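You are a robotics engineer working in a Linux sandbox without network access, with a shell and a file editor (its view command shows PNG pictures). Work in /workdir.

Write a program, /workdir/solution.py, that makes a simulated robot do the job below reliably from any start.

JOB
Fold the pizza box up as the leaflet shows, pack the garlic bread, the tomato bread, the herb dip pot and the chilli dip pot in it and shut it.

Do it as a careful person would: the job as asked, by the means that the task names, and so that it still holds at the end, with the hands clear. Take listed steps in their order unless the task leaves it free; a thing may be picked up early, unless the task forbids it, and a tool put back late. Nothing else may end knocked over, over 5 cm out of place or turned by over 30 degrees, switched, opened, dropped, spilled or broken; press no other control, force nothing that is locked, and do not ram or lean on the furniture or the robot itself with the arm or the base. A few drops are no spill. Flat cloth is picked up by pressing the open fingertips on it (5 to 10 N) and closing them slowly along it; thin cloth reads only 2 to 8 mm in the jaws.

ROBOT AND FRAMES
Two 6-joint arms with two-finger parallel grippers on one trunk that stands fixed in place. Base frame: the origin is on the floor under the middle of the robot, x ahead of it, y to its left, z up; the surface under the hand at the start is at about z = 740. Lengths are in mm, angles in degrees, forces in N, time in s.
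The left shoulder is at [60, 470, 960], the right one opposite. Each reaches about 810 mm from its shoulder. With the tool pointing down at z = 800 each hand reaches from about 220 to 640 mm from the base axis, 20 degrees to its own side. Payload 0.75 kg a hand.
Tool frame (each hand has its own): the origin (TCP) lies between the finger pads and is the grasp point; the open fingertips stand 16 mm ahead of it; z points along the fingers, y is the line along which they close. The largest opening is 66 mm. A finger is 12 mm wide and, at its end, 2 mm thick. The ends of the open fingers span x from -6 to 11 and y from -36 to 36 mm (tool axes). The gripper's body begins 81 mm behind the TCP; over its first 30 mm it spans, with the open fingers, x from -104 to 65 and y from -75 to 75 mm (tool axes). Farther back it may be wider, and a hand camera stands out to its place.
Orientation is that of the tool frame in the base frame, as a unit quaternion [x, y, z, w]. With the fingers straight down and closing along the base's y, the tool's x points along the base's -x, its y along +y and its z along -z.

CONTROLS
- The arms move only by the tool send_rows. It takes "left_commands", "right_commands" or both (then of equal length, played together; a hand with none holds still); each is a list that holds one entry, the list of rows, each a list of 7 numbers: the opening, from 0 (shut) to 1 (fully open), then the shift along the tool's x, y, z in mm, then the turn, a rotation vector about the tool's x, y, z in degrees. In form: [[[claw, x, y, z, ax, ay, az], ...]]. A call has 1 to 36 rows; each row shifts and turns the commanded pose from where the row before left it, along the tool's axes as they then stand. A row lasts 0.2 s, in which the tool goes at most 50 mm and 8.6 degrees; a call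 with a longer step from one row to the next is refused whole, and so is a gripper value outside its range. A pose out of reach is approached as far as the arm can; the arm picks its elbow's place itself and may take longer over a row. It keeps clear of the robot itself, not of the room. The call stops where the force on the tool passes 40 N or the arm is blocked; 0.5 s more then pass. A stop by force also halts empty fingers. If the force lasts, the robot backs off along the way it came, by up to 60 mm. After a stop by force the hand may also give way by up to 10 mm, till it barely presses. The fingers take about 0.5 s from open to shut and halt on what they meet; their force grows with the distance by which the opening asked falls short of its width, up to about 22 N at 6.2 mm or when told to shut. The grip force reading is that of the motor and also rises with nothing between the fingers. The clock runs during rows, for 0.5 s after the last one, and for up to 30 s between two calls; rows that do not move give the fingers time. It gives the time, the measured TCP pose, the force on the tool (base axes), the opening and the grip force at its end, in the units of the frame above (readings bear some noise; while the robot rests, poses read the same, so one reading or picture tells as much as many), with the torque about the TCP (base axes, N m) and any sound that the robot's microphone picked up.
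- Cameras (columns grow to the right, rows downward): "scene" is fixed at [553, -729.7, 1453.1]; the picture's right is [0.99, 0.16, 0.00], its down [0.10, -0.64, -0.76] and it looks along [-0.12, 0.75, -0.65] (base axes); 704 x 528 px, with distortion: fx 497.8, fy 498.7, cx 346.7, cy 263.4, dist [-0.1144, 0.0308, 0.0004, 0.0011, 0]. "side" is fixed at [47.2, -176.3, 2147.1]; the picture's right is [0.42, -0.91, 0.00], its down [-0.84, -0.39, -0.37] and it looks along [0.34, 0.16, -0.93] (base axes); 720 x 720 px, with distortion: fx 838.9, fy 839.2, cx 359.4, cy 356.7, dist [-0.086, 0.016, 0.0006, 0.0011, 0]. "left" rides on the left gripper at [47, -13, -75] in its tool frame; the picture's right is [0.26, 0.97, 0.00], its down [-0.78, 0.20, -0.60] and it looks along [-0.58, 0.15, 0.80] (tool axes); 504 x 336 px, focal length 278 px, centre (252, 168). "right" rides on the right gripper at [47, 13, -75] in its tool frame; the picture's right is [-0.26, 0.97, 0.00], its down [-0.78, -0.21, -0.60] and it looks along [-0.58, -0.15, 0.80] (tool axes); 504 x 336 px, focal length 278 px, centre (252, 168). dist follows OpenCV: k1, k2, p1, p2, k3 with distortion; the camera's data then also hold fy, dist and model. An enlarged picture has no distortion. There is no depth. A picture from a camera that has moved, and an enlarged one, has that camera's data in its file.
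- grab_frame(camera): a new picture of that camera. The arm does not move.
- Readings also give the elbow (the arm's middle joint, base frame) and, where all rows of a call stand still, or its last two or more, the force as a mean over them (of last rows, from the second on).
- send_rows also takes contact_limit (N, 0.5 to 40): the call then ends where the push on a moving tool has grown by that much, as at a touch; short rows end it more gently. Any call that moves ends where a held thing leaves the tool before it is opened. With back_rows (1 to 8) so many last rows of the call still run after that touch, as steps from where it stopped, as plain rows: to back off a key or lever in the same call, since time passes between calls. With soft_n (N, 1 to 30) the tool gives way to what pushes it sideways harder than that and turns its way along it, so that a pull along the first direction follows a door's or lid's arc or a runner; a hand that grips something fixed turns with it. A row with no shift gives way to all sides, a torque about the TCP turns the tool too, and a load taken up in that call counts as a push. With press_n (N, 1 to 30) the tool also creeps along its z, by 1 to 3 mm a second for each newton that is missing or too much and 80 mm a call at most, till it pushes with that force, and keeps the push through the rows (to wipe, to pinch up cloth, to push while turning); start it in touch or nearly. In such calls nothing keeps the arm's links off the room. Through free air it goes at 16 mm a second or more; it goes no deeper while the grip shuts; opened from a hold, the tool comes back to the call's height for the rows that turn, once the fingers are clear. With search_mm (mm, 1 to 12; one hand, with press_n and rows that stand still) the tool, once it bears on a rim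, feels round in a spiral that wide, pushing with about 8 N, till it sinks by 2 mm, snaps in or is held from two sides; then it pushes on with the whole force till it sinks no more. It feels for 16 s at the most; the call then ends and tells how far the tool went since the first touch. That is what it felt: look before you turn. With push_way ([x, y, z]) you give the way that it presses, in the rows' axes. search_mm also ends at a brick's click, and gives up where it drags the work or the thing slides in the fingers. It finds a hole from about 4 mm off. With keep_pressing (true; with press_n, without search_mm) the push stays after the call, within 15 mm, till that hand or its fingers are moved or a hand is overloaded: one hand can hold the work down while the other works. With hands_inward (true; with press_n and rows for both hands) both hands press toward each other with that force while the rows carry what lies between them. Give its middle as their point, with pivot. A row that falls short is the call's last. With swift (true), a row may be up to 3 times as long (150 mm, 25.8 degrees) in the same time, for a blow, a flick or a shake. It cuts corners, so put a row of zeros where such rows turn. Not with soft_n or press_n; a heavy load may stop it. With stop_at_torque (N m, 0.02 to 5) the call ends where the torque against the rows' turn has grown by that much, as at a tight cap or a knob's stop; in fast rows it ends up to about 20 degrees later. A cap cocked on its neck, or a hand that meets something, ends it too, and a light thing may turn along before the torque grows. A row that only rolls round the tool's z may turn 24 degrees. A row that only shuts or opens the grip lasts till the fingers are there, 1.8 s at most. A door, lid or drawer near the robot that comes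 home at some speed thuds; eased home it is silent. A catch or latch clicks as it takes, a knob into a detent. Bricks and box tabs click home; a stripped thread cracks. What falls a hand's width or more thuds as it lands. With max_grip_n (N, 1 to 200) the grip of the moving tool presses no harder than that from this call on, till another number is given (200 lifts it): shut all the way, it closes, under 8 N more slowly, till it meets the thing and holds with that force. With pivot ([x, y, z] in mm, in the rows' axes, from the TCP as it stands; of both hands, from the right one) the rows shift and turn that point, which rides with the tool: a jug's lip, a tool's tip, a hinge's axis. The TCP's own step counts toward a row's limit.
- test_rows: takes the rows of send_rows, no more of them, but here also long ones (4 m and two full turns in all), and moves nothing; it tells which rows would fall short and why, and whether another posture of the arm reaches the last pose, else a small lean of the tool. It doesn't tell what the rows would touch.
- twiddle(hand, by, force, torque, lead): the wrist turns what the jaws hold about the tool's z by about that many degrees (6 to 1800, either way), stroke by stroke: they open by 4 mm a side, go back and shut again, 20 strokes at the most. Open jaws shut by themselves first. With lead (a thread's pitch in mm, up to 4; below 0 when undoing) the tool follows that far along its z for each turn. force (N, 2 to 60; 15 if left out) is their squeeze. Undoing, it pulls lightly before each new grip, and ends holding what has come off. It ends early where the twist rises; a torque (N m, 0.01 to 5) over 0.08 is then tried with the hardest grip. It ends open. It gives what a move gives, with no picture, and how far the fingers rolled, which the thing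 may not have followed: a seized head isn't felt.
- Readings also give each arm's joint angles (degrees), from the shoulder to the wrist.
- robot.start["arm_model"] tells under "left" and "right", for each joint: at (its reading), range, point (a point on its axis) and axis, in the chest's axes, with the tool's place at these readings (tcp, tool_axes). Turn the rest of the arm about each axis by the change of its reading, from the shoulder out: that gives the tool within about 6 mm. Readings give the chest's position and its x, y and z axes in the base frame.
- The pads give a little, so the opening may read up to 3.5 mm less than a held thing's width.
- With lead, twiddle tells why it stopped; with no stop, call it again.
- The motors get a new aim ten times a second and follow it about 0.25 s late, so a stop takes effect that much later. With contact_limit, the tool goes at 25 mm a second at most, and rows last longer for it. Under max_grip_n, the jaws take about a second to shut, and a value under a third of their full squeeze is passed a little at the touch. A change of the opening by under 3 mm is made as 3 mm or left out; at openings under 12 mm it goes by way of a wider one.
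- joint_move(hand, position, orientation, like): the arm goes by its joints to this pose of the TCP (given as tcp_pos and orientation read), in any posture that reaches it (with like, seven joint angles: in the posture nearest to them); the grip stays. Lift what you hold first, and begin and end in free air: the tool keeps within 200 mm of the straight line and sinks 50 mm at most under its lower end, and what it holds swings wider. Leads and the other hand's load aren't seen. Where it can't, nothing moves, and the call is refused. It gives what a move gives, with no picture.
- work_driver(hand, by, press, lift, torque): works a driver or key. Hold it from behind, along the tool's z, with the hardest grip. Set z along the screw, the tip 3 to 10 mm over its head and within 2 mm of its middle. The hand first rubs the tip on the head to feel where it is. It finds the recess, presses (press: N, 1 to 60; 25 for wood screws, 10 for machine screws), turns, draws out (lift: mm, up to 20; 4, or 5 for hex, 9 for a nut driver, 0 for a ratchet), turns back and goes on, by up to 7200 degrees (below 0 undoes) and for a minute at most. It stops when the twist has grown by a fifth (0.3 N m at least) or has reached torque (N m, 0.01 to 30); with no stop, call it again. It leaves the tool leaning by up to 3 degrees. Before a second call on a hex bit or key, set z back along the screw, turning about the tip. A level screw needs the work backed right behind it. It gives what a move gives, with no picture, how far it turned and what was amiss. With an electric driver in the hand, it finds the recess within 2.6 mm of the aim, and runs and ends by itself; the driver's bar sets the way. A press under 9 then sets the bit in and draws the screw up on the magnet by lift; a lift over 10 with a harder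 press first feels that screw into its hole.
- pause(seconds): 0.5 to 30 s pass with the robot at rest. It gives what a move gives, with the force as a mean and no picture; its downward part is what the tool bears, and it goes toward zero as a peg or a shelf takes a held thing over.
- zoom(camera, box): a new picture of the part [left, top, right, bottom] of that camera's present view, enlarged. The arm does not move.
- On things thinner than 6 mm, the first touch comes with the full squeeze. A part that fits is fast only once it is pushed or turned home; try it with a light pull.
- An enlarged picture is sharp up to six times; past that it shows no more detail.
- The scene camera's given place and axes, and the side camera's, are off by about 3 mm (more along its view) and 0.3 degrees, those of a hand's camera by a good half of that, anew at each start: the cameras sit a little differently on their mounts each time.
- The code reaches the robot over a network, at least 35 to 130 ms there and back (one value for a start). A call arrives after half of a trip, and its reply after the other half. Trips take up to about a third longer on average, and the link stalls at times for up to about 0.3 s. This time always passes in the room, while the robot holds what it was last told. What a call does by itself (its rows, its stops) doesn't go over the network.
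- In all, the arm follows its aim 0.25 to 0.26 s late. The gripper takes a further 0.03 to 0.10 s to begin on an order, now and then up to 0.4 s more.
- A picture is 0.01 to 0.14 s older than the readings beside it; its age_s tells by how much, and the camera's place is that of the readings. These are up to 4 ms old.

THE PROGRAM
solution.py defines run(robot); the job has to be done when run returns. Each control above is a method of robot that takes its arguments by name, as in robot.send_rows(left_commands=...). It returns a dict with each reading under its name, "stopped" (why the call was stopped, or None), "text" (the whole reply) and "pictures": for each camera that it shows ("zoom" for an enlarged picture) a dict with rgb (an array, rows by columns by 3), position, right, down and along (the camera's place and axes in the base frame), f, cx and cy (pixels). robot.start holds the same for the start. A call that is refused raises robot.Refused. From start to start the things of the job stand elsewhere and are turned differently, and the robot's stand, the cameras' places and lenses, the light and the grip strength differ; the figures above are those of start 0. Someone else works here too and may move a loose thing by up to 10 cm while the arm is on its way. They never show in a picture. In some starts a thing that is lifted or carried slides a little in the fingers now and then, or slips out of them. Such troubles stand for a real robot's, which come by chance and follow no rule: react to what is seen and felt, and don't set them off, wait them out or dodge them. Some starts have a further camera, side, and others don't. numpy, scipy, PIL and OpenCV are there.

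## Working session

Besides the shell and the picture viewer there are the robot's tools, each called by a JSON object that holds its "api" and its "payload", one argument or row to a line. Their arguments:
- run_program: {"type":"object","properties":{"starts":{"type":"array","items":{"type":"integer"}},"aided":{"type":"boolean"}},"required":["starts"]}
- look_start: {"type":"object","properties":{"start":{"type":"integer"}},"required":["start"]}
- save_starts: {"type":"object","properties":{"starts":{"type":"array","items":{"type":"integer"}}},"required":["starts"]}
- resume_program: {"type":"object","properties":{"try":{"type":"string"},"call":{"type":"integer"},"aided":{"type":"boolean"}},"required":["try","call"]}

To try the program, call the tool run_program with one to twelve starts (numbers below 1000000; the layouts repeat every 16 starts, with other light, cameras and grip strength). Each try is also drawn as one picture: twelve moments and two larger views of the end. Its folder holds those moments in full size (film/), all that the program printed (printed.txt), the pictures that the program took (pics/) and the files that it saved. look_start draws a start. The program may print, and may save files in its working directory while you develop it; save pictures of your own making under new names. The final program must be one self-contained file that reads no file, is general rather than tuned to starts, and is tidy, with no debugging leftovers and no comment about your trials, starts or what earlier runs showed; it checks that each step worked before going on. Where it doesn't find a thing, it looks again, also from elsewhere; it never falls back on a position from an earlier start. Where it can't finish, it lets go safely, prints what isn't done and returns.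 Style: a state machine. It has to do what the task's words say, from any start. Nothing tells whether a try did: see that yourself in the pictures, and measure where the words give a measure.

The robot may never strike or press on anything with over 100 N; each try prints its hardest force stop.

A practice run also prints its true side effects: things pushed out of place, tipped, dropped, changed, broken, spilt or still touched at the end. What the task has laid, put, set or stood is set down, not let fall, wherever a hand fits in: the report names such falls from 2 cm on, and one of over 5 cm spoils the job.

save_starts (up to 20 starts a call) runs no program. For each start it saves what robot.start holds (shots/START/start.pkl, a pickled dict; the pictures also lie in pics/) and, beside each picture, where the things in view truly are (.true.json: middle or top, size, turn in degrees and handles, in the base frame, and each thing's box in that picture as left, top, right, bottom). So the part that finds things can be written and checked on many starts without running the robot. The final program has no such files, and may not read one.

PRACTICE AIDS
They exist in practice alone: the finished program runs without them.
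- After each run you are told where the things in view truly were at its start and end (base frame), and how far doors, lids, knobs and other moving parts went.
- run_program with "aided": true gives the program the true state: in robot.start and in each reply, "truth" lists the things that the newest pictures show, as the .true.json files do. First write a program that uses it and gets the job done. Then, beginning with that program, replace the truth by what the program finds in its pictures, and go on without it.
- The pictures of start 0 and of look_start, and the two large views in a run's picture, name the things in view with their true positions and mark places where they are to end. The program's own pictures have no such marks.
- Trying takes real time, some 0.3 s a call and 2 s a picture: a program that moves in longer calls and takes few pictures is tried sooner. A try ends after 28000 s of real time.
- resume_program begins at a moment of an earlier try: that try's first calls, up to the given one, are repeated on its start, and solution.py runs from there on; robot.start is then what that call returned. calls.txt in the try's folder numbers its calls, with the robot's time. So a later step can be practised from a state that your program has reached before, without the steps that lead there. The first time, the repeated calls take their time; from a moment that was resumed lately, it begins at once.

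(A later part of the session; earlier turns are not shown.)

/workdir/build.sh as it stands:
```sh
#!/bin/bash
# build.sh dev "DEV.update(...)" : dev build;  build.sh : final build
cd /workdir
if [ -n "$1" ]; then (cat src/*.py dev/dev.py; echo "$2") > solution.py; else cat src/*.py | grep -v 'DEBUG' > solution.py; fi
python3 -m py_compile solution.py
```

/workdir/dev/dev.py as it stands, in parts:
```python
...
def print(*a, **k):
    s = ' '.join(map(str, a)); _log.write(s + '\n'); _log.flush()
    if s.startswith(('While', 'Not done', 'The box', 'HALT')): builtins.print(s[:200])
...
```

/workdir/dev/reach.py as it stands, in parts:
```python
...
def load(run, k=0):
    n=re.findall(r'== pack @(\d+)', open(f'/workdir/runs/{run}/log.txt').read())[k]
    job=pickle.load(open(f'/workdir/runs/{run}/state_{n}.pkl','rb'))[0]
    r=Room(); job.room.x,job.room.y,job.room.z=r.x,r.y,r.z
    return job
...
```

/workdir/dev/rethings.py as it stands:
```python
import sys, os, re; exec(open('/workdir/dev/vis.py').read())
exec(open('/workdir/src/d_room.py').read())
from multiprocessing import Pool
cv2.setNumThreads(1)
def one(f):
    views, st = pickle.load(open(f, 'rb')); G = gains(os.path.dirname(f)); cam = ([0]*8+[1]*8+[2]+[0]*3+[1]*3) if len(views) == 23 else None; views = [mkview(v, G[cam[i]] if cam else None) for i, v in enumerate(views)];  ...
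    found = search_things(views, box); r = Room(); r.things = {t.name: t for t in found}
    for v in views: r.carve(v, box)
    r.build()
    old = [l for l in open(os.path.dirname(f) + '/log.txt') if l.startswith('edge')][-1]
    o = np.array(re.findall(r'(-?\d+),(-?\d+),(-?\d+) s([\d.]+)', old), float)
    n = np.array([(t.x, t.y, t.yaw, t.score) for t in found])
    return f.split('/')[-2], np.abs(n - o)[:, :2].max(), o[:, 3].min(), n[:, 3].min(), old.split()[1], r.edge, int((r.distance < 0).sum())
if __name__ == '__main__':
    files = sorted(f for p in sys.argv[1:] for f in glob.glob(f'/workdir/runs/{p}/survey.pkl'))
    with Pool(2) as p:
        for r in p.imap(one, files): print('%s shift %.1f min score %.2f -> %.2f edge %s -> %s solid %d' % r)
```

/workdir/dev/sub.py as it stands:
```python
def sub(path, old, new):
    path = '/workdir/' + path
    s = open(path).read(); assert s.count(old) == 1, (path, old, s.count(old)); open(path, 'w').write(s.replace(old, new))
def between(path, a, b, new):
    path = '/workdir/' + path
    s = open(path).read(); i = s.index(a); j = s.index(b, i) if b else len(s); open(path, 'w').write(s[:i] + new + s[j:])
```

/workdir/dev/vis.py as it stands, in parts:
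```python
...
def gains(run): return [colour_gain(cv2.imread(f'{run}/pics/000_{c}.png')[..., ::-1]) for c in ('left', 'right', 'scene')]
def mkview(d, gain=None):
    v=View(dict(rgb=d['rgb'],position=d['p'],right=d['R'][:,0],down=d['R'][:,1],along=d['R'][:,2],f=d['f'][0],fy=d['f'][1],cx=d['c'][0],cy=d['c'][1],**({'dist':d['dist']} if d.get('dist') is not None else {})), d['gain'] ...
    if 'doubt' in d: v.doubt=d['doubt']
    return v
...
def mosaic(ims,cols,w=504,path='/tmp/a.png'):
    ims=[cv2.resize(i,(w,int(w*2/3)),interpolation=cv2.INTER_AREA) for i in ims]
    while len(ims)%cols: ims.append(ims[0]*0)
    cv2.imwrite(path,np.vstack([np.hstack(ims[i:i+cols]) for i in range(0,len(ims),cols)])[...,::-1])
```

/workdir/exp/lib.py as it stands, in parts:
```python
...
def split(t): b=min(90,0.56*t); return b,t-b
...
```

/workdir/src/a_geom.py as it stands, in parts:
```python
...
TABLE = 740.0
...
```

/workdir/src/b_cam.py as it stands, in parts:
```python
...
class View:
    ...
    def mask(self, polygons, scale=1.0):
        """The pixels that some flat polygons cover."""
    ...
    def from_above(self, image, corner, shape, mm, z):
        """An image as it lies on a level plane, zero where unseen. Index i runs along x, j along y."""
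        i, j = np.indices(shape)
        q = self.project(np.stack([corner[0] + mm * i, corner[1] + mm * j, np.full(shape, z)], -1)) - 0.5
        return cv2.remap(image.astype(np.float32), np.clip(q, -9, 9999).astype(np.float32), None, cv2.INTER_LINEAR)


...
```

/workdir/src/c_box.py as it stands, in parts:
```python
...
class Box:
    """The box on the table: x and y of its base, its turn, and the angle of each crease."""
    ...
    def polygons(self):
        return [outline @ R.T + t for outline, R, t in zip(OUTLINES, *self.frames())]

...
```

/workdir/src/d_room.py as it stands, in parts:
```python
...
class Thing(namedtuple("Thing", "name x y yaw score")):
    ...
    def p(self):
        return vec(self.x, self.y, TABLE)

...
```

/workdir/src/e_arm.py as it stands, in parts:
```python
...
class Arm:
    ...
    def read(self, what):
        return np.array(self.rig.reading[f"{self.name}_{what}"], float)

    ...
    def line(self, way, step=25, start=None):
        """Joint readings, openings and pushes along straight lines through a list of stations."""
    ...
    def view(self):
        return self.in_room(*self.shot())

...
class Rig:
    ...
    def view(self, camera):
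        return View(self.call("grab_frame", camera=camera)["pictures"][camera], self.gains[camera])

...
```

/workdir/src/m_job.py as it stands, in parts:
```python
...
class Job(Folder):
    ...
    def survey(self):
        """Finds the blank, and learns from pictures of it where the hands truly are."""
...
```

```bash
cd /workdir && ./build.sh dev "DEV.update(until='raise_walls')" && cat dev/vis.py | head -60
```

```text
import pickle,numpy as np,cv2,time,glob
for _f in ('a_geom','b_cam','c_box'): exec(open(f'/workdir/src/{_f}.py').read())
np.set_printoptions(precision=1,suppress=True,linewidth=200)
def gains(run): return [colour_gain(cv2.imread(f'{run}/pics/000_{c}.png')[..., ::-1]) for c in ('left', 'right', 'scene')]
def mkview(d, gain=None):
    v=View(dict(rgb=d['rgb'],position=d['p'],right=d['R'][:,0],down=d['R'][:,1],along=d['R'][:,2],f=d['f'][0],fy=d['f'][1],cx=d['c'][0],cy=d['c'][1],**({'dist':d['dist']} if d.get('dist') is not None else {})), d['gain'] if 'gain' in d else gain if gain is not None else colour_gain(d['rgb']))
    if 'doubt' in d: v.doubt=d['doubt']
    return v
def draw(v,box):
    im=v.rgb.copy(); e=box.edges(v); off,fd=find_edges(v,e,2.5)
    im[v.hidden>0]=im[v.hidden>0]//2+np.array([40,0,40],np.uint8)
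    for q,o,f in zip(e.q,e.outer,fd): cv2.circle(im,tuple(((q-0.5)*4).round().astype(int).tolist()),4,((0,255,0) if o else (0,255,255)) if f else (255,0,0),-1,shift=2)
    return im
def mosaic(ims,cols,w=504,path='/tmp/a.png'):
    ims=[cv2.resize(i,(w,int(w*2/3)),interpolation=cv2.INTER_AREA) for i in ims]
    while len(ims)%cols: ims.append(ims[0]*0)
    cv2.imwrite(path,np.vstack([np.hstack(ims[i:i+cols]) for i in range(0,len(ims),cols)])[...,::-1])
```

{"api": "run_program", "payload": {
  "starts": [285],
  "aided": true
}}

```text
start 285: the program ran to its end; ended at 120 s after 60 calls; force stops 0; side effects: none; picture: runs/157_start285/film.png
truly, at the start (base frame, mm): pizza box middle [445.0, 60.0, 741.0], turned 147.0 degrees; garlic bread middle [399.0, 368.0, 750.0], turned -75.0 degrees; pizza box inside top [444.0, 59.0, 743.0], turned 147.0 degrees; tomato bread middle [520.0, 385.0, 750.0], turned -117.0 degrees; herb dip pot middle [445.0, -292.0, 751.0], turned -77.0 degrees; chilli dip pot middle [638.0, -287.0, 751.0], turned -108.0 degrees; pizza box lid middle [316.0, -138.0, 741.0], turned to 0.0 degrees (shut 90.0, open 0.0); pizza box back wall middle [379.0, -41.0, 741.0], turned to -0.0 degrees (shut 90.0, open 0.0); pizza box right front ear middle [415.0, 226.0, 741.0], turned to -0.0 degrees (shut 90.0, open 0.0); pizza box right side middle [348.0, 123.0, 741.0], turned to 0.0 degrees (shut 90.0, open 0.0); pizza box right lid wing middle [226.0, -83.0, 741.0], turned to 0.0 degrees (shut 90.0, open 0.0); pizza box right back ear middle [283.0, 22.0, 741.0], turned to 0.0 degrees (shut 90.0, open 0.0); pizza box left lid wing middle [403.0, -198.0, 741.0], turned to 0.0 degrees (shut 90.0, open 0.0); pizza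 box left back ear middle [476.0, -104.0, 741.0], turned to 0.0 degrees (shut 90.0, open 0.0); pizza box front wall middle [511.0, 161.0, 741.0], turned to -0.0 degrees (shut 90.0, open 0.0); pizza box wall top middle [526.0, 184.0, 741.0], turned to -0.0 degrees (shut 90.0, open 0.0)
truly, at the end (base frame, mm): pizza box middle [445.0, 60.0, 741.0], turned 147.0 degrees; garlic bread middle [399.0, 368.0, 750.0], turned -75.0 degrees; pizza box inside top [444.0, 59.0, 743.0], turned 147.0 degrees; tomato bread middle [520.0, 385.0, 750.0], turned -117.0 degrees; herb dip pot middle [445.0, -292.0, 751.0], turned -77.0 degrees; chilli dip pot middle [638.0, -287.0, 751.0], turned -108.0 degrees; pump barrel middle [355.0, -492.0, 794.0], turned -90.0 degrees; pump plunger middle [355.0, -438.0, 811.0], turned -90.0 degrees; pump barrel middle [355.0, -382.0, 794.0], turned -90.0 degrees; pump plunger middle [355.0, -548.0, 811.0], turned -90.0 degrees; sauce jar middle [520.0, -545.0, 780.0], turned -93.0 degrees; pump lid middle [511.0, -416.0, 768.0], turned -86.0 degrees; pizza box lid flap middle [255.0, -231.0, 741.0], turned to 0.0 degrees (shut 90.0, open 0.0); pizza box right front ear middle [415.0, 226.0, 741.0], turned to -0.0 degrees (shut 90.0, open 0.0); pizza box left lid wing middle [403.0, -198.0, 741.0], turned to 0.0 degrees (shut 90.0, open 0.0); drip tray middle [310.0, -735.0, 749.0], turned -88.0 degrees
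truly, parts that move: pizza box lid turns from 90 (shut) to 0 (open) degrees: 0 at the start, 0 to 0 on the way, 0 at the end; pizza box back wall turns from 90 (shut) to 0 (open) degrees: -0 at the start, -0 to -0 on the way, -0 at the end; pizza box right front ear turns from 90 (shut) to 0 (open) degrees: -0 at the start, -0 to -0 on the way, -0 at the end; pizza box right side turns from 90 (shut) to 0 (open) degrees: 0 at the start, 0 to 0 on the way, 0 at the end; pizza box right lid wing turns from 90 (shut) to 0 (open) degrees: 0 at the start, 0 to 0 on the way, 0 at the end; pizza box right back ear turns from 90 (shut) to 0 (open) degrees: 0 at the start, 0 to 0 on the way, 0 at the end; pizza box left lid wing turns from 90 (shut) to 0 (open) degrees: 0 at the start, 0 to 0 on the way, 0 at the end; pizza box left back ear turns from 90 (shut) to 0 (open) degrees: 0 at the start, 0 to 0 on the way, 0 at the end
HALT
```

```bash
cd /workdir && cp backup/solution_156.py solution.py && cat runs/157_start285/log.txt && ls runs/157_start285
```

```text
== survey @0 t=0 real=0
survey [444.8  59.1 -33.1] 0.9807692307692307 153 [445.  60. -33.]
left calib [0.8 1.4 0.4 1.  1.2 0.7 1.2 1.5] [-0.5  0.3 -0.5  2.   2.1  2.3  4.  -1.9 -1.7  1.8 -0.3 -0.6 -0.1  0.2 -0.  -0.2 -0.4  1.3 -0.1 -0.   0. ] [-2.8  1.4  1.3]
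right calib [1.2 2.7 2.4 2.2 1.2 1.4 1.5 1.9] [-0.2 -0.1  0.6 -0.2 -1.1 -3.7 -0.3  1.7 -0.5  0.3  0.6 -0.6 -0.1  1.9 -0.1  0.1  0.   1.8 -0.1  0.1 -0. ] [-0.5 -0.9 -0.1]
  look 46 l 0.99/208 [445.   58.6 -33.1] err [-0.  -1.4 -0.1] 
== find_things @46 t=90 real=34
edge 215.0 garl 398,368,15 s0.76; toma 520,386,153 s0.76; herb 446,-292,0 s0.87; chil 637,-288,0 s0.81;
== raise_walls @60 t=120 real=56
HALT
calls.txt
film
film.png
log.txt
look_0046.pkl
pics
printed.txt
room.png
solution.py
state_60.pkl
survey.pkl
```

View /workdir/runs/157_start285/room.png

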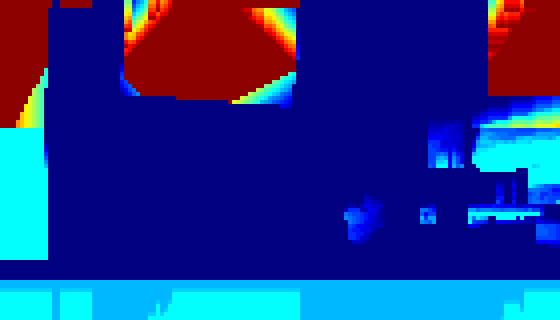

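```bash
cd /workdir && cat > /tmp/d285.py <<'E'
import sys, os, re; exec(open('/workdir/dev/vis.py').read())
exec(open('/workdir/src/d_room.py').read())
views, st = pickle.load(open('/workdir/runs/157_start285/survey.pkl','rb')); views=[mkview(v) for v in views]; box=Box(st)
ims=[]
for i in (8,10,12,14,16,21):
    v=views[i]; ims.append(v.rgb); ims.append((np.dstack([v.card, v.mask(box.polygons())*0.4, v.table])*255).astype(np.uint8))
    m=v.mask(box.polygons())>0
    print(i, np.median(v.rgb[m],0), np.percentile(v.rgb[m].min(-1),[50,90,99]), (v.card[m]>0.9).mean())
mosaic(ims,4,w=360)
E
python3 /tmp/d285.py
```

```text
8 [224. 203. 155.] [155. 184. 194.] 0.41511660105223874
10 [216. 199. 157.] [157. 175. 183.] 0.1768935629899525
12 [229. 208. 158.] [158. 172. 186.] 0.605980991585447
14 [212. 191. 143.] [143. 158. 180.] 0.5758690896215082
16 [215. 181. 125.] [125. 158. 180.] 0.5932108591834101
21 [227. 207. 161.] [161. 177. 189.] 0.3065513532891199
```

View /tmp/a.png

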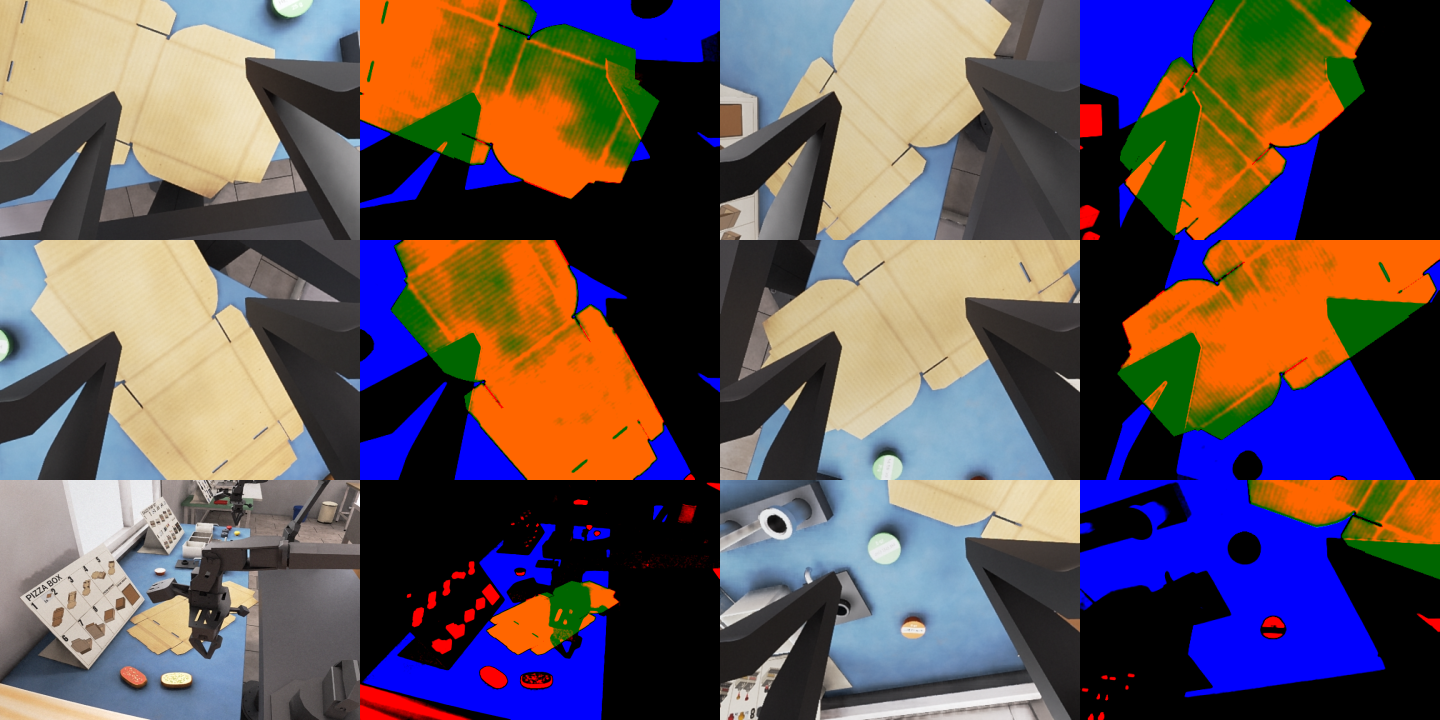

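```bash
cd /workdir && ls shots | wc -l && ls shots/5000 shots/5000/pics 2>/dev/null; grep -n "\.card\|\.evidence\|\.warm\|\.table\b" src/*.py; ls runs/*/survey.pkl | wc -l; cat src/c_box.py | sed -n 130,311p
```

```text
132
shots/5000:
pics
start.pkl

shots/5000/pics:
000_left.json
000_left.png
000_left.true.json
000_right.json
000_right.png
000_right.true.json
000_scene.json
000_scene.png
000_scene.true.json
000_side.json
000_side.png
000_side.true.json
src/b_cam.py:34:        self.warm = self.smooth[..., 0] - self.smooth[..., 2]
src/b_cam.py:35:        tint = self.warm / (bright + 60)
src/b_cam.py:36:        robot = ((self.smooth.max(-1) < 75) & (np.abs(self.warm) < 16)).astype(np.uint8)
src/b_cam.py:38:        self.card = np.clip((tint - 0.06) / 0.04, 0, 1)
src/b_cam.py:39:        self.table = np.clip((-tint - 0.05) / 0.04, 0, 1) * (self.smooth[..., 2] > self.smooth[..., 1])
src/b_cam.py:40:        evidence = (1.25 * self.card - 0.75 * self.table - 0.25) * (1 - self.hidden)
src/b_cam.py:41:        self.evidence = cv2.resize(evidence.astype(np.float32), None, fx=0.5, fy=0.5, interpolation=cv2.INTER_AREA)
src/c_box.py:174:    offset, found = steepest(*falls(view.warm, view.hidden, edges.q, edges.n, reach), 22)
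src/c_box.py:175:    found &= np.nan_to_num(sample(view.card, edges.q + (offset[:, None] + 2.5) * edges.n), nan=1) < 0.5
src/c_box.py:184:    return sum(4 * view.evidence[view.mask(polygons, 0.5) > 0].sum() for view in views)
src/c_box.py:253:            clear &= found | (sample(view.table, behind) > 0.5) | (sample(view.card, behind) > 0.9)
src/c_box.py:296:    evidence = sum(view.from_above(view.card - view.table, corner, shape, mm, TABLE) for view in views)
src/d_room.py:29:    coloured = np.maximum(view.card, (chroma < -0.12).all(-1))
src/d_room.py:31:    result = np.maximum(coloured, 0.7 * pale) * (1 - view.table) - view.table
src/d_room.py:33:    if (on_box & (view.card > 0.5)).sum() > 200:
src/d_room.py:34:        plain = on_box & (view.card > 0.5)
src/d_room.py:39:        result = np.where(on_box, np.clip(3 * (odd - 1), -1, 1) * (1 - view.table) * (1 - view.hidden), result)
src/d_room.py:84:        values += np.log(red / green)[(sample(view.hidden, q, 0, 1) == 0) & (sample(view.table, q) < 0.5)].tolist()
src/d_room.py:124:        through = cv2.erode(np.maximum(view.table, view.card * view.mask(box.polygons())), np.ones((3, 3)))
src/d_room.py:125:        self.blue |= view.from_above(view.table, self.CORNER, self.SHAPE[:2], self.CELL, TABLE) > 0.9
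130
        start, way = np.einsum("kij,ki->kj", Rs, eye - ts), (P - eye) @ Rs
        t = (CARD / 2 - start[:, 2:]) / (way[..., 2] + 1e-9)
        cell = np.clip((start[:, None, :2] + t[..., None] * way[..., :2] - MAP_CORNER) * 2 + 0.5, 0, [599, 1199])
        cell = cell.astype(int)
        t[(FLAT_MAP[cell[..., 1], cell[..., 0]] != np.arange(len(NAMES))[:, None]) | (t <= 0)] = np.inf
        nearest = t.min(0)
        return np.where(nearest < np.inf, t.argmin(0), -1), (nearest - 1) * np.linalg.norm(P - eye, axis=1)

    def edges(self, view):
        """The edge points that a view should show: outer ones with no card behind them, and inner ones."""
        (Rs, ts), P = self.frames(), self.points()
        q = view.project(P)
        index = np.flatnonzero(np.all((q > 3) & (q < view.size - 3), 1) & (view.depth(P) > 30))
        P, R = P[index], Rs[EDGE_PANEL[index]]
        along, out = (np.einsum("nij,nj->ni", R, way[index]) for way in (EDGE_ALONG, EDGE_OUT))
        across = np.cross(P - view.p, along)
        sideways = np.linalg.norm(across, axis=1)
        across *= (np.sign((across * out).sum(1)) / (sideways + 1e-9))[:, None]
        behind, beyond = self.first_hit(view.p, P + across * (2 + view.depth(P) / view.f[0] * 1.5)[:, None])
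        normal = Rs[behind][:, :, 2]
        slanted = np.abs((normal * R[:, :, 2]).sum(1)) < 0.8
        apart = np.abs(((P - ts[behind]) * normal).sum(1) - CARD / 2) > 4
        seen = (self.first_hit(view.p, P + 0.5 * out)[1] > -4) & (sideways > 0.25 * view.depth(P))
        seen &= (behind < 0) | (apart & (beyond > 0)) | (slanted & (beyond > -6))
        outer = behind < 0
        P = P + across * (outer * CARD / 2 * np.abs((across * R[:, :, 2]).sum(1)))[:, None]
        return Edges(index[seen], P[seen], *view.normals(P[seen], along[seen], across[seen]), outer[seen])

    def gradients(self, index, P, g):
        """How g . P changes with each number of the state, for points of the outlines."""
        Rs, ts = self.frames()
        creases = np.array([R @ outline[0] + t for outline, R, t in zip(OUTLINES, Rs, ts)])
        ways = np.array([R @ cross(PANELS[name][1], Z) for name, R in zip(NAMES, Rs)])
        swing = (np.cross(P, g) @ ways.T - g @ np.cross(ways, creases).T) * MOVED_BY[EDGE_PANEL[index]]
        return np.c_[g[:, :2], np.radians(np.cross(P - self.origin, g)[:, 2]), np.radians(swing)]


# ------------------------------------------------- finding the box in pictures

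Sighting = namedtuple("Sighting", "box spread share count")


def find_edges(view, edges, reach):
    """How far from where it is expected each edge lies in the picture, and which are found."""
    offset, found = steepest(*falls(view.warm, view.hidden, edges.q, edges.n, reach), 22)
    found &= np.nan_to_num(sample(view.card, edges.q + (offset[:, None] + 2.5) * edges.n), nan=1) < 0.5
    s, fall = falls(view.light, view.hidden, edges.q, edges.n, min(reach, 4))
    inner_offset, inner_found = steepest(s, np.abs(fall), 0.08)
    return np.where(edges.outer, offset, inner_offset), np.where(edges.outer, found, inner_found & (reach < 7))


def cover_score(views, box):
    """How much card, and how little table, the box would cover."""
    polygons = box.polygons()
    return sum(4 * view.evidence[view.mask(polygons, 0.5) > 0].sum() for view in views)


def edge_score(views, box, name):
    """How well the pictures show the edges that tell a panel's angle. The lid's print would pass for inner ones."""
    score, off_crease = 0, np.abs((EDGE_PLACE - OUTLINES[NAMES.index(name)][0]) @ PANELS[name][1]) > 1
    for view in views:
        edges = box.edges(view)
        counted = off_crease[edges.index] & (edges.outer | (name != "lid"))
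        fall = np.abs(falls(view.light, view.hidden, edges.q, edges.n, 1.5)[1]).max(1)
        width = np.minimum(view.f[0] / view.depth(edges.P), 1.5) * (sample(view.hidden, edges.q, 0, 1) == 0)
        score += 25 * ((np.clip((fall - 0.04) / 0.1, 0, 1) - 0.4) * width)[counted].sum()
    return score


def climb(score, x, steps, first, last):
    """Pattern search for the highest score, with steps that shrink from `first` to `last` times."""
    best, size = score(x), first
    while size >= last:
        tried = [x + sign * size * step for step in steps for sign in (1, -1)]
        scores = [score(y) for y in tried]
        if max(scores) > best + 1e-6:
            best, x = max(scores), tried[np.argmax(scores)]
        else:
            size /= 2
    return x


def slide_to_fit(views, box, leeway):
    """Shifts and turns the box, by about `leeway` mm, to where it covers the most card."""
    def score(x):
        away = (x - box.state[:3]) * [1, 1, 3] / leeway
        return cover_score(views, box.at(*x)) - 40 * away @ away

    turns = [np.r_[box.U[:2] * v * 0.006, 0.35] for v in (0, -120, -250)]
    return box.at(*climb(score, box.state[:3], [X, Y, *turns], max(leeway / 2, 3), 1.5))


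def swing_to_fit(views, box, name, expected, spread):
    """Sets one crease to the angle that suits the pictures best."""
    k = NAMES.index(name)
    tried = np.arange(LEAST_ANGLE[k], min(expected + 2.5 * spread, MOST_ANGLE[k]) + 1, 3.0)
    boxes = [box.folded({name: angle}) for angle in tried]
    scores = [cover_score(views, b) + edge_score(views, b, name) for b in boxes]
    return boxes[np.argmax(scores - 25 * np.minimum(((tried - expected) / spread)**2, 6))]


def fit_edges(views, box, prior, spread):
    """Fits the whole state, and a small shift of each camera, to the edges in the pictures."""
    size = len(prior)
    x = np.r_[box.state, np.zeros(3 * len(views))]
    mean = np.r_[prior, x[size:]]
    firmness = 1 / np.concatenate([spread] + [view.doubt for view in views])**2
    for reach in (7, 5, 4, 3, 2.5):
        box, rows, misses, trust, expected, good = Box(x[:size]), [], [], [], 0, 0
        for k, view in enumerate(views):
            mine = slice(size + 3 * k, size + 3 * k + 3)
            view = view.placed(view.p + x[mine], view.R)
            edges = box.edges(view)
            offset, found = find_edges(view, edges, reach)
            g = np.column_stack([((view.project(edges.P + e) - edges.q) * edges.n).sum(1) for e in (X, Y, Z)])
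            J = np.zeros((len(g), len(x)))
            J[:, :size], J[:, mine] = box.gradients(edges.index, edges.P, g), -g
            pixels = np.linalg.norm(g, axis=1)
            rows.append(J[found])
            misses.append(offset[found])
            trust.append(1 / (0.6 + (np.where(edges.outer, 1.0, 3.0) * pixels)**2)[found])
            clear = edges.outer & (sum(sample(view.hidden, edges.q + s * edges.n, 0, 1) for s in (-3, 3)) == 0)
            behind = edges.q + 4 * edges.n
            clear &= found | (sample(view.table, behind) > 0.5) | (sample(view.card, behind) > 0.9)
            expected += clear.sum()
            good += (clear & found & (np.abs(offset) < 1.5 + 0.5 * pixels)).sum()
        J, miss, trust, step = np.concatenate(rows), np.concatenate(misses), np.concatenate(trust), 0 * x
        for _ in range(5):
            w = trust / (1 + (2.5 * (miss - J @ step) / reach)**2)**2
            information = J.T @ (J * w[:, None]) + np.diag(firmness)
            step = np.linalg.solve(information, J.T @ (w * miss) + firmness * (mean - x))
        x = x + step
    x[3:size] = np.clip(x[3:size], LEAST_ANGLE, MOST_ANGLE)
    return Sighting(Box(x[:size]), np.sqrt(np.diag(np.linalg.inv(information)))[:size], good / max(expected, 1), good)


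def track(views, box, leeway, changed, locked=False):
    """Finds the box near where it was. `changed` gives creases with their likely angle and its spread."""
    free = [name for name in NAMES if not (locked and name in LOCKED_WALL)]
    changed = {name: guess for name, guess in changed.items() if name in free}
    spread = np.r_[leeway, leeway, leeway / 3, [3.0 if box[name] and name in free else 0.01 for name in NAMES]]
    for name, (_, doubt) in changed.items():
        spread[3 + NAMES.index(name)] = doubt
    guess = box = box.folded({name: angle for name, (angle, _) in changed.items()})
    if leeway > 3:
        box = slide_to_fit(views, box, leeway)
    for _ in range(min(len(changed), 2)):
        box = box.at(*fit_edges(views, box, np.r_[guess.state[:3], box.state[3:]], spread).box.state[:3])
        for name, (angle, doubt) in changed.items():
            box = swing_to_fit(views, box, name, angle, doubt)
    if changed:
        box = slide_to_fit(views, box, 3)
    seen = fit_edges(views, box, np.r_[guess.state[:3], box.state[3:]], spread)
    return seen._replace(box=Box(np.where(spread < 0.1, guess.state, seen.box.state)))


def search_near(views, box):
    """Tries the box as it is folded at all places and turns not too far from where it was."""
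    tried = [box.state[:3] + (x, y, yaw) for x in range(-120, 121, 20) for y in range(-120, 121, 20)
             for yaw in range(-30, 31, 10)]
    return box.at(*max(tried, key=lambda x: cover_score(views, box.at(*x))))


def search_blank(views):
    """Tries the flat blank's shape all over the table."""
    corner, shape, mm = vec(-100, -750), (280, 400), 4.0
    evidence = sum(view.from_above(view.card - view.table, corner, shape, mm, TABLE) for view in views)
    best = (-np.inf, None)
    for yaw in range(-180, 180, 3):
        inner = np.zeros((201, 201), np.uint8)
        for polygon in Box.flat(0, 0, yaw).polygons():
            cv2.fillPoly(inner, [np.round(polygon[:, 1::-1] / mm + 100).astype(np.int32)], 1)
        rim = cv2.dilate(inner, np.ones((13, 13))) - inner
        border = inner - cv2.erode(inner, np.ones((13, 13)))
        kernel = inner / inner.sum() + border / border.sum() - 1.5 * rim / rim.sum()
        score = cv2.filter2D(evidence, -1, kernel.astype(np.float32), borderType=cv2.BORDER_CONSTANT)
        at = np.unravel_index(np.argmax(score), shape)
        if score[at] > best[0]:
            best = (score[at], Box.flat(*(corner + mm * np.array(at)), yaw))
    return best[1]
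```

```bash
cd /workdir && cat > /tmp/tint.py <<'E'
import sys, os, re, json; exec(open('/workdir/dev/vis.py').read())
from multiprocessing import Pool
cv2.setNumThreads(1)
def one(f):
    d = os.path.dirname(f); views, st = pickle.load(open(f, 'rb'))
    if len(views) != 23: return None
    G = gains(d); cam = [0]*8+[1]*8+[2]+[0]*3+[1]*3; box = Box(st); out = []
    for c in (0, 1):
        T, B, To, Bo = [], [], [], []
        for i, v in enumerate(views):
            if cam[i] != c: continue
            v = mkview(v, G[c]); m0 = v.mask(box.polygons()); m = (cv2.erode(m0, np.ones((15, 15))) > 0) & (v.smooth.max(-1) > 140)
            b = v.smooth.sum(-1); t = v.warm / (b + 60)
            m &= t > 0.02
            T.append(t[m][::5]); B.append(b[m][::5])
            o = (cv2.dilate(m0, np.ones((25, 25))) == 0) & (b > 480) & (t < 0.08) & (t > -0.05)
            To.append(t[o][::3])
        T, B, To = map(np.concatenate, (T, B, To))
        out.append((d.split('/')[-1], c, np.percentile(T, 3), np.median(T), np.median(B), np.percentile(B, 97), *(np.percentile(To, [50, 90]) if len(To) else (0, 0)), G[c][2] / G[c][0]))
    return out
if __name__ == '__main__':
    files = {}
    for f in sorted(glob.glob('/workdir/runs/*/survey.pkl')): files[f.split('start')[1]] = f
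    with Pool(2) as p: R = [x for r in p.map(one, list(files.values())) if r for x in r]
    R.sort(key=lambda r: r[2]); print(len(R))
    for r in R[:22] + R[len(R)//2:len(R)//2+3] + R[-4:]: print('%s cam%d tint3 %.3f med %.3f bright %.0f b97 %.0f | white tint med %.3f p90 %.3f | gain b/r %.2f' % r)
    print('white p90 max', np.sort([r[7] for r in R])[-10:]*100)
E
timeout 400 python3 /tmp/tint.py
```

```text
200
142_start5009 cam1 tint3 0.059 med 0.105 bright 595 b97 669 | white tint med -0.000 p90 0.035 | gain b/r 1.13
157_start285 cam1 tint3 0.061 med 0.096 bright 595 b97 647 | white tint med 0.006 p90 0.028 | gain b/r 1.03
142_start5042 cam1 tint3 0.072 med 0.140 bright 646 b97 711 | white tint med 0.013 p90 0.054 | gain b/r 0.97
131_start222 cam0 tint3 0.079 med 0.126 bright 602 b97 659 | white tint med -0.003 p90 0.032 | gain b/r 1.12
142_start5009 cam0 tint3 0.080 med 0.126 bright 572 b97 643 | white tint med 0.014 p90 0.037 | gain b/r 1.05
157_start285 cam0 tint3 0.090 med 0.125 bright 545 b97 650 | white tint med 0.031 p90 0.042 | gain b/r 0.94
102_start13 cam1 tint3 0.091 med 0.132 bright 595 b97 641 | white tint med 0.019 p90 0.048 | gain b/r 1.13
142_start5089 cam0 tint3 0.091 med 0.138 bright 573 b97 632 | white tint med -0.005 p90 0.031 | gain b/r 1.21
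129_start204 cam1 tint3 0.095 med 0.120 bright 630 b97 718 | white tint med 0.031 p90 0.049 | gain b/r 0.91
142_start244 cam0 tint3 0.096 med 0.145 bright 515 b97 562 | white tint med 0.004 p90 0.036 | gain b/r 1.36
131_start222 cam1 tint3 0.099 med 0.129 bright 557 b97 624 | white tint med 0.014 p90 0.043 | gain b/r 0.99
142_start5098 cam0 tint3 0.102 med 0.133 bright 618 b97 690 | white tint med 0.011 p90 0.035 | gain b/r 0.97
142_start5098 cam1 tint3 0.106 med 0.139 bright 590 b97 676 | white tint med 0.016 p90 0.037 | gain b/r 1.07
114_start188 cam1 tint3 0.106 med 0.142 bright 612 b97 676 | white tint med 0.029 p90 0.069 | gain b/r 0.99
128_start198 cam0 tint3 0.109 med 0.134 bright 529 b97 597 | white tint med 0.021 p90 0.043 | gain b/r 1.03
129_start197 cam0 tint3 0.110 med 0.147 bright 568 b97 611 | white tint med 0.005 p90 0.033 | gain b/r 1.17
129_start204 cam0 tint3 0.110 med 0.138 bright 595 b97 667 | white tint med 0.024 p90 0.050 | gain b/r 0.92
102_start1 cam0 tint3 0.115 med 0.142 bright 583 b97 631 | white tint med 0.012 p90 0.030 | gain b/r 1.07
128_start186 cam0 tint3 0.116 med 0.144 bright 556 b97 634 | white tint med 0.010 p90 0.034 | gain b/r 1.04
102_start10 cam0 tint3 0.118 med 0.160 bright 614 b97 666 | white tint med 0.005 p90 0.029 | gain b/r 1.00
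102_start13 cam0 tint3 0.118 med 0.145 bright 531 b97 585 | white tint med 0.023 p90 0.035 | gain b/r 1.10
128_start198 cam1 tint3 0.119 med 0.144 bright 577 b97 629 | white tint med 0.028 p90 0.045 | gain b/r 0.99
110_start173 cam1 tint3 0.154 med 0.175 bright 523 b97 601 | white tint med 0.035 p90 0.058 | gain b/r 0.96
095_start6 cam1 tint3 0.154 med 0.174 bright 511 b97 575 | white tint med 0.035 p90 0.052 | gain b/r 0.95
110_start170 cam0 tint3 0.154 med 0.172 bright 526 b97 610 | white tint med 0.017 p90 0.044 | gain b/r 0.94
129_start207 cam1 tint3 0.176 med 0.186 bright 417 b97 474 | white tint med 0.040 p90 0.060 | gain b/r 0.99
131_start215 cam1 tint3 0.176 med 0.189 bright 414 b97 482 | white tint med 0.049 p90 0.057 | gain b/r 0.91
128_start191 cam1 tint3 0.177 med 0.189 bright 398 b97 473 | white tint med 0.043 p90 0.063 | gain b/r 0.95
114_start190 cam1 tint3 0.177 med 0.188 bright 472 b97 555 | white tint med 0.047 p90 0.058 | gain b/r 0.87
white p90 max [5.8 5.8 5.8 5.9 6.  6.2 6.3 6.4 6.7 6.9]
```

```bash
cd /workdir && ls dev && ls runs/*/look_*.pkl | wc -l && ls runs | grep -E "5009|5042|start222|start204|start13$|5089|5098"; for f in dev/relook*.py dev/retrack*.py; do [ -f $f ] && echo "## $f" && cat $f; done
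```

```text
__pycache__
base.py
bluemap.py
body.py
cardmap.py
cast.py
cast2.py
cast3.py
casts.py
casts2.py
chk.py
dev.py
dry.py
dryall.sh
fitk.py
flat.py
grid.py
holdstats.py
kin.py
last.sh
lay.py
lib.py
lockfix.py
lockfix2.py
log.sh
looks.py
mos.py
off.py
ortho.py
pressstats.py
prystats.py
reach.py
regress.py
rethings.py
retrack.py
series.py
sub.py
thingview.py
vis.py
wb2.py
wbstats.py
why.py
why2.py
z.sh
9872
102_start13
129_start204
131_start222
142_start5009
142_start5042
142_start5089
142_start5098
144_start5042
145_start5042
146_start5042
147_start5042
148_start5042
153_start5089
155_start5042
## dev/retrack.py
"""retrack.py pattern...: tracks saved looks again, and lists those that now differ"""
import sys, os; exec(open('/workdir/dev/vis.py').read())
from multiprocessing import Pool
cv2.setNumThreads(1)
def one(f):
    d = pickle.load(open(f, 'rb')); s = track([mkview(v) for v in d['views']], Box(d['before']), d['leeway'], d['unsure'])
    diff = s.box.state - d['after']; names = ['x', 'y', 'yaw'] + NAMES
    return f.split('/')[-2][-3:] + ':' + f[-7:-4], s.share, s.count, [(names[i], round(d['after'][i]), round(s.box.state[i])) for i in np.flatnonzero(np.abs(diff) > [2.5, 2.5, 1.5] + [7] * len(NAMES))]
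if __name__ == '__main__':
    files = sorted(f for p in sys.argv[1:] for f in glob.glob(f'/workdir/runs/{p}/look_*.pkl'))
    with Pool(2) as p: res = p.map(one, files, 4)
    print(len(res), 'looks; mean share', np.mean([r[1] for r in res]), 'low', [(r[0], round(r[1], 2), int(r[2])) for r in res if r[1] < 0.6 and r[2] / max(r[1], 0.01) >= 15])
    for r in res:
        if r[3]: print(r[0], round(r[1], 2), r[2], r[3])
```

```bash
cd /workdir && cat > /tmp/tint2.py <<'E'
import sys, os, re, json; exec(open('/workdir/dev/vis.py').read())
cv2.setNumThreads(1)
W=np.zeros((400,1500,3),np.uint8)
for k,(run,c) in enumerate([('142_start5009',1),('157_start285',1),('142_start5042',1),('129_start204',1),('110_start173',1)]):
    d='/workdir/runs/'+run; views, st = pickle.load(open(d+'/survey.pkl', 'rb'))
    G = gains(d); cam = [0]*8+[1]*8+[2]+[0]*3+[1]*3; box = Box(st)
    H=np.zeros((2,100,75))
    for i, v in enumerate(views):
        if cam[i] != c: continue
        v = mkview(v, G[c]); m0 = v.mask(box.polygons()); b = v.smooth.sum(-1); t = v.warm / (b + 60)
        for j,m in enumerate([cv2.erode(m0, np.ones((15, 15))) > 0, cv2.dilate(m0, np.ones((25, 25))) == 0]):
            H[j]+=np.histogram2d(t[m],b[m],bins=(100,75),range=((-0.15,0.25),(150,900)))[0]
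    im=np.dstack([np.log1p(H[0])*30,np.log1p(H[1])*25,np.log1p(H[1])*25]).clip(0,255).astype(np.uint8)
    im=cv2.resize(im[::-1],None,fx=4,fy=4,interpolation=0)
    for t in (0,0.06,0.1): cv2.line(im,(0,int((0.25-t)*1000)),(299,int((0.25-t)*1000)),(255,255,0),1)
    for b in (500,600,700): cv2.line(im,(int((b-150)*0.4),0),(int((b-150)*0.4),399),(90,90,90),1)
    W[:,300*k:300*k+300]=im
cv2.imwrite('/tmp/a.png',W[...,::-1])
E
python3 /tmp/tint2.py
```

```text
(no output)
```

View /tmp/a.png

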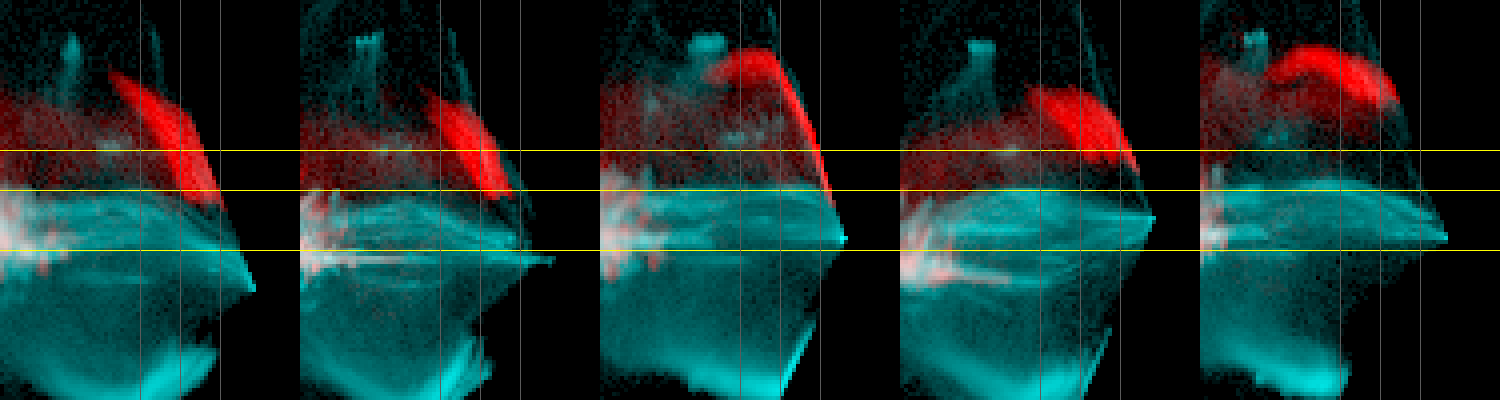

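```bash
cd /workdir && python3 - <<'E'
exec(open('/workdir/dev/sub.py').read())
sub('src/d_room.py', '''        through = cv2.erode(np.maximum(view.table, view.card * view.mask(box.polygons())), np.ones((3, 3)))
''', '''        blank = view.mask(box.polygons())
        through = cv2.erode(np.maximum(view.table, view.card * blank), np.ones((3, 3)))
        # Nothing stands on the blank, however pale it looks in a glare.
        self.free[..., 0] |= view.from_above(blank, self.CORNER, self.SHAPE[:2], self.CELL, TABLE) > 0.9
''')
E
timeout 300 python3 dev/rethings.py '157_start285' '142_start5009' '142_start5042' '142_start5089'; ./build.sh dev "DEV.update(max_trouble=6)"
```

```text
142_start5009 shift 0.5 min score 0.60 -> 0.60 edge 215.0 -> 215.0 solid 109773
142_start5042 shift 0.5 min score 0.74 -> 0.74 edge 225.0 -> 225.0 solid 102961
142_start5089 shift 0.5 min score 0.66 -> 0.66 edge 215.0 -> 215.0 solid 114048
157_start285 shift 0.5 min score 0.76 -> 0.76 edge 215.0 -> 215.0 solid 107155
```

{"api": "run_program", "payload": {
  "starts": [285,5009],
  "aided": true
}}

```text
start 285: the program ran to its end; ended at 1895 s after 895 calls; force stops 0; side effects: none; picture: runs/158_start285/film.png
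truly, at the start (base frame, mm): pizza box middle [445.0, 60.0, 741.0], turned 147.0 degrees; garlic bread middle [399.0, 368.0, 750.0], turned -75.0 degrees; pizza box inside top [444.0, 59.0, 743.0], turned 147.0 degrees; tomato bread middle [520.0, 385.0, 750.0], turned -117.0 degrees; herb dip pot middle [445.0, -292.0, 751.0], turned -77.0 degrees; chilli dip pot middle [638.0, -287.0, 751.0], turned -108.0 degrees; pizza box lid middle [316.0, -138.0, 741.0], turned to 0.0 degrees (shut 90.0, open 0.0); pizza box back wall middle [379.0, -41.0, 741.0], turned to -0.0 degrees (shut 90.0, open 0.0); pizza box right front ear middle [415.0, 226.0, 741.0], turned to -0.0 degrees (shut 90.0, open 0.0); pizza box right side middle [348.0, 123.0, 741.0], turned to 0.0 degrees (shut 90.0, open 0.0); pizza box right lid wing middle [226.0, -83.0, 741.0], turned to 0.0 degrees (shut 90.0, open 0.0); pizza box right back ear middle [283.0, 22.0, 741.0], turned to 0.0 degrees (shut 90.0, open 0.0); pizza box left lid wing middle [403.0, -198.0, 741.0], turned to 0.0 degrees (shut 90.0, open 0.0); pizza box left back ear middle [476.0, -104.0, 741.0], turned to 0.0 degrees (shut 90.0, open 0.0); pizza box front wall middle [511.0, 161.0, 741.0], turned to -0.0 degrees (shut 90.0, open 0.0); pizza box wall top middle [526.0, 184.0, 741.0], turned to -0.0 degrees (shut 90.0, open 0.0)
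truly, at the end (base frame, mm): pizza box middle [425.0, 126.0, 741.0], turned -180.0 degrees; garlic bread middle [457.0, 157.0, 753.0], turned 1.0 degrees; pizza box inside top [425.0, 124.0, 743.0], turned -180.0 degrees; tomato bread middle [388.0, 148.0, 753.0], turned -179.0 degrees; herb dip pot middle [463.0, 74.0, 754.0], turned -77.0 degrees; chilli dip pot middle [389.0, 75.0, 754.0], turned -48.0 degrees; pump barrel middle [355.0, -492.0, 794.0], turned -90.0 degrees; pump plunger middle [355.0, -438.0, 811.0], turned -90.0 degrees; pump barrel middle [355.0, -382.0, 794.0], turned -90.0 degrees; pump plunger middle [355.0, -548.0, 811.0], turned -90.0 degrees; pizza box wall top middle [424.0, 220.0, 790.0], turned to 90.3 degrees (shut 90.0, open 0.0); pizza box right front ear middle [362.0, 219.0, 766.0], turned to 89.6 degrees (shut 90.0, open 0.0); sauce jar middle [520.0, -545.0, 780.0], turned -93.0 degrees; pump lid middle [511.0, -416.0, 768.0], turned -86.0 degrees; pizza box front wall middle [424.0, 223.0, 766.0], turned to 89.4 degrees (shut 90.0, open 0.0); pizza box inner wall middle [424.0, 216.0, 766.0], turned to 88.9 degrees (shut 90.0, open 0.0)
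truly, parts that move: pizza box lid turns from 90 (shut) to 0 (open) degrees: 0 at the start, -11 to 93.4 on the way, 92.9 at the end; pizza box back wall turns from 90 (shut) to 0 (open) degrees: -0 at the start, -1.1 to 90.6 on the way, 87.4 at the end; pizza box right front ear turns from 90 (shut) to 0 (open) degrees: -0 at the start, -35 to 152.7 on the way, 89.6 at the end; pizza box right side turns from 90 (shut) to 0 (open) degrees: 0 at the start, 0 to 148.4 on the way, 89.5 at the end; pizza box right lid wing turns from 90 (shut) to 0 (open) degrees: 0 at the start, 0 to 168 on the way, 94.5 at the end; pizza box right back ear turns from 90 (shut) to 0 (open) degrees: 0 at the start, -34.9 to 154.5 on the way, 89.4 at the end; pizza box left lid wing turns from 90 (shut) to 0 (open) degrees: 0 at the start, 0 to 172 on the way, 94.4 at the end; pizza box left back ear turns from 90 (shut) to 0 (open) degrees: 0 at the start, -25.7 to 148.4 on the way, 89.4 at the end
The box is folded, packed and shut.

start 5009: the program ran to its end; ended at 1647 s after 788 calls; force stops 0; side effects: none; picture: runs/158_start5009/film.png
truly, at the start (base frame, mm): pizza box middle [366.0, 99.0, 741.0], turned 173.0 degrees; garlic bread middle [299.0, 477.0, 750.0], turned -86.0 degrees; pizza box inside top [366.0, 98.0, 743.0], turned 173.0 degrees; tomato bread middle [551.0, 505.0, 750.0], turned -66.0 degrees; herb dip pot middle [448.0, -315.0, 751.0], turned -81.0 degrees; chilli dip pot middle [648.0, -183.0, 751.0], turned -80.0 degrees; pizza box right back ear middle [237.0, -6.0, 741.0], turned to 0.0 degrees (shut 90.0, open 0.0); pizza box back wall middle [351.0, -20.0, 741.0], turned to -0.0 degrees (shut 90.0, open 0.0);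 pizza box right lid wing middle [232.0, -125.0, 741.0], turned to 0.0 degrees (shut 90.0, open 0.0); pizza box lid middle [337.0, -135.0, 741.0], turned to 0.0 degrees (shut 90.0, open 0.0); pizza box right side middle [251.0, 113.0, 741.0], turned to 0.0 degrees (shut 90.0, open 0.0); pizza box left back ear middle [466.0, -34.0, 741.0], turned to 0.0 degrees (shut 90.0, open 0.0); pizza box inner wall middle [387.0, 273.0, 741.0], turned to 0.0 degrees (shut 90.0, open 0.0); pizza box wall top middle [384.0, 247.0, 741.0], turned to -0.0 degrees (shut 90.0, open 0.0); pizza box front wall middle [380.0, 219.0, 741.0], turned to -0.0 degrees (shut 90.0, open 0.0); pizza box left lid wing middle [442.0, -151.0, 741.0], turned to 0.0 degrees (shut 90.0, open 0.0)
truly, at the end (base frame, mm): pizza box middle [424.0, 121.0, 741.0], turned -179.0 degrees; garlic bread middle [458.0, 145.0, 753.0], turned -178.0 degrees; pizza box inside top [424.0, 120.0, 743.0], turned -179.0 degrees; tomato bread middle [389.0, 148.0, 753.0], turned 1.0 degrees; herb dip pot middle [459.0, 66.0, 754.0], turned -139.0 degrees; chilli dip pot middle [389.0, 67.0, 754.0], turned -18.0 degrees; pump barrel middle [355.0, -492.0, 794.0], turned -90.0 degrees; pump plunger middle [355.0, -438.0, 811.0], turned -90.0 degrees; pump barrel middle [355.0, -382.0, 794.0], turned -90.0 degrees; pump plunger middle [355.0, -548.0, 811.0], turned -90.0 degrees; sauce jar middle [520.0, -545.0, 780.0], turned -93.0 degrees; pizza box wall top middle [423.0, 215.0, 790.0], turned to 90.1 degrees (shut 90.0, open 0.0); pump lid middle [511.0, -416.0, 768.0], turned -86.0 degrees; pizza box right front ear middle [360.0, 214.0, 766.0], turned to 89.6 degrees (shut 90.0, open 0.0); pizza box front wall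 middle [423.0, 218.0, 766.0], turned to 89.4 degrees (shut 90.0, open 0.0); pizza box inner wall middle [423.0, 211.0, 766.0], turned to 89.0 degrees (shut 90.0, open 0.0)
truly, parts that move: pizza box right back ear turns from 90 (shut) to 0 (open) degrees: 0 at the start, -48.3 to 150.5 on the way, 89.4 at the end; pizza box back wall turns from 90 (shut) to 0 (open) degrees: -0 at the start, -0.8 to 90.5 on the way, 87.4 at the end; pizza box right lid wing turns from 90 (shut) to 0 (open) degrees: 0 at the start, 0 to 172 on the way, 88.2 at the end; pizza box lid turns from 90 (shut) to 0 (open) degrees: 0 at the start, -8.1 to 93.6 on the way, 93 at the end; pizza box right side turns from 90 (shut) to 0 (open) degrees: 0 at the start, 0 to 151.7 on the way, 89.5 at the end; pizza box left back ear turns from 90 (shut) to 0 (open) degrees: 0 at the start, -25.8 to 152.7 on the way, 89.4 at the end; pizza box inner wall turns from 90 (shut) to 0 (open) degrees: 0 at the start, -1.4 to 125.5 on the way, 89 at the end; pizza box wall top turns from 90 (shut) to 0 (open) degrees: -0 at the start, -0.1 to 91.5 on the way, 90.1 at the end
The box is folded, packed and shut.
```

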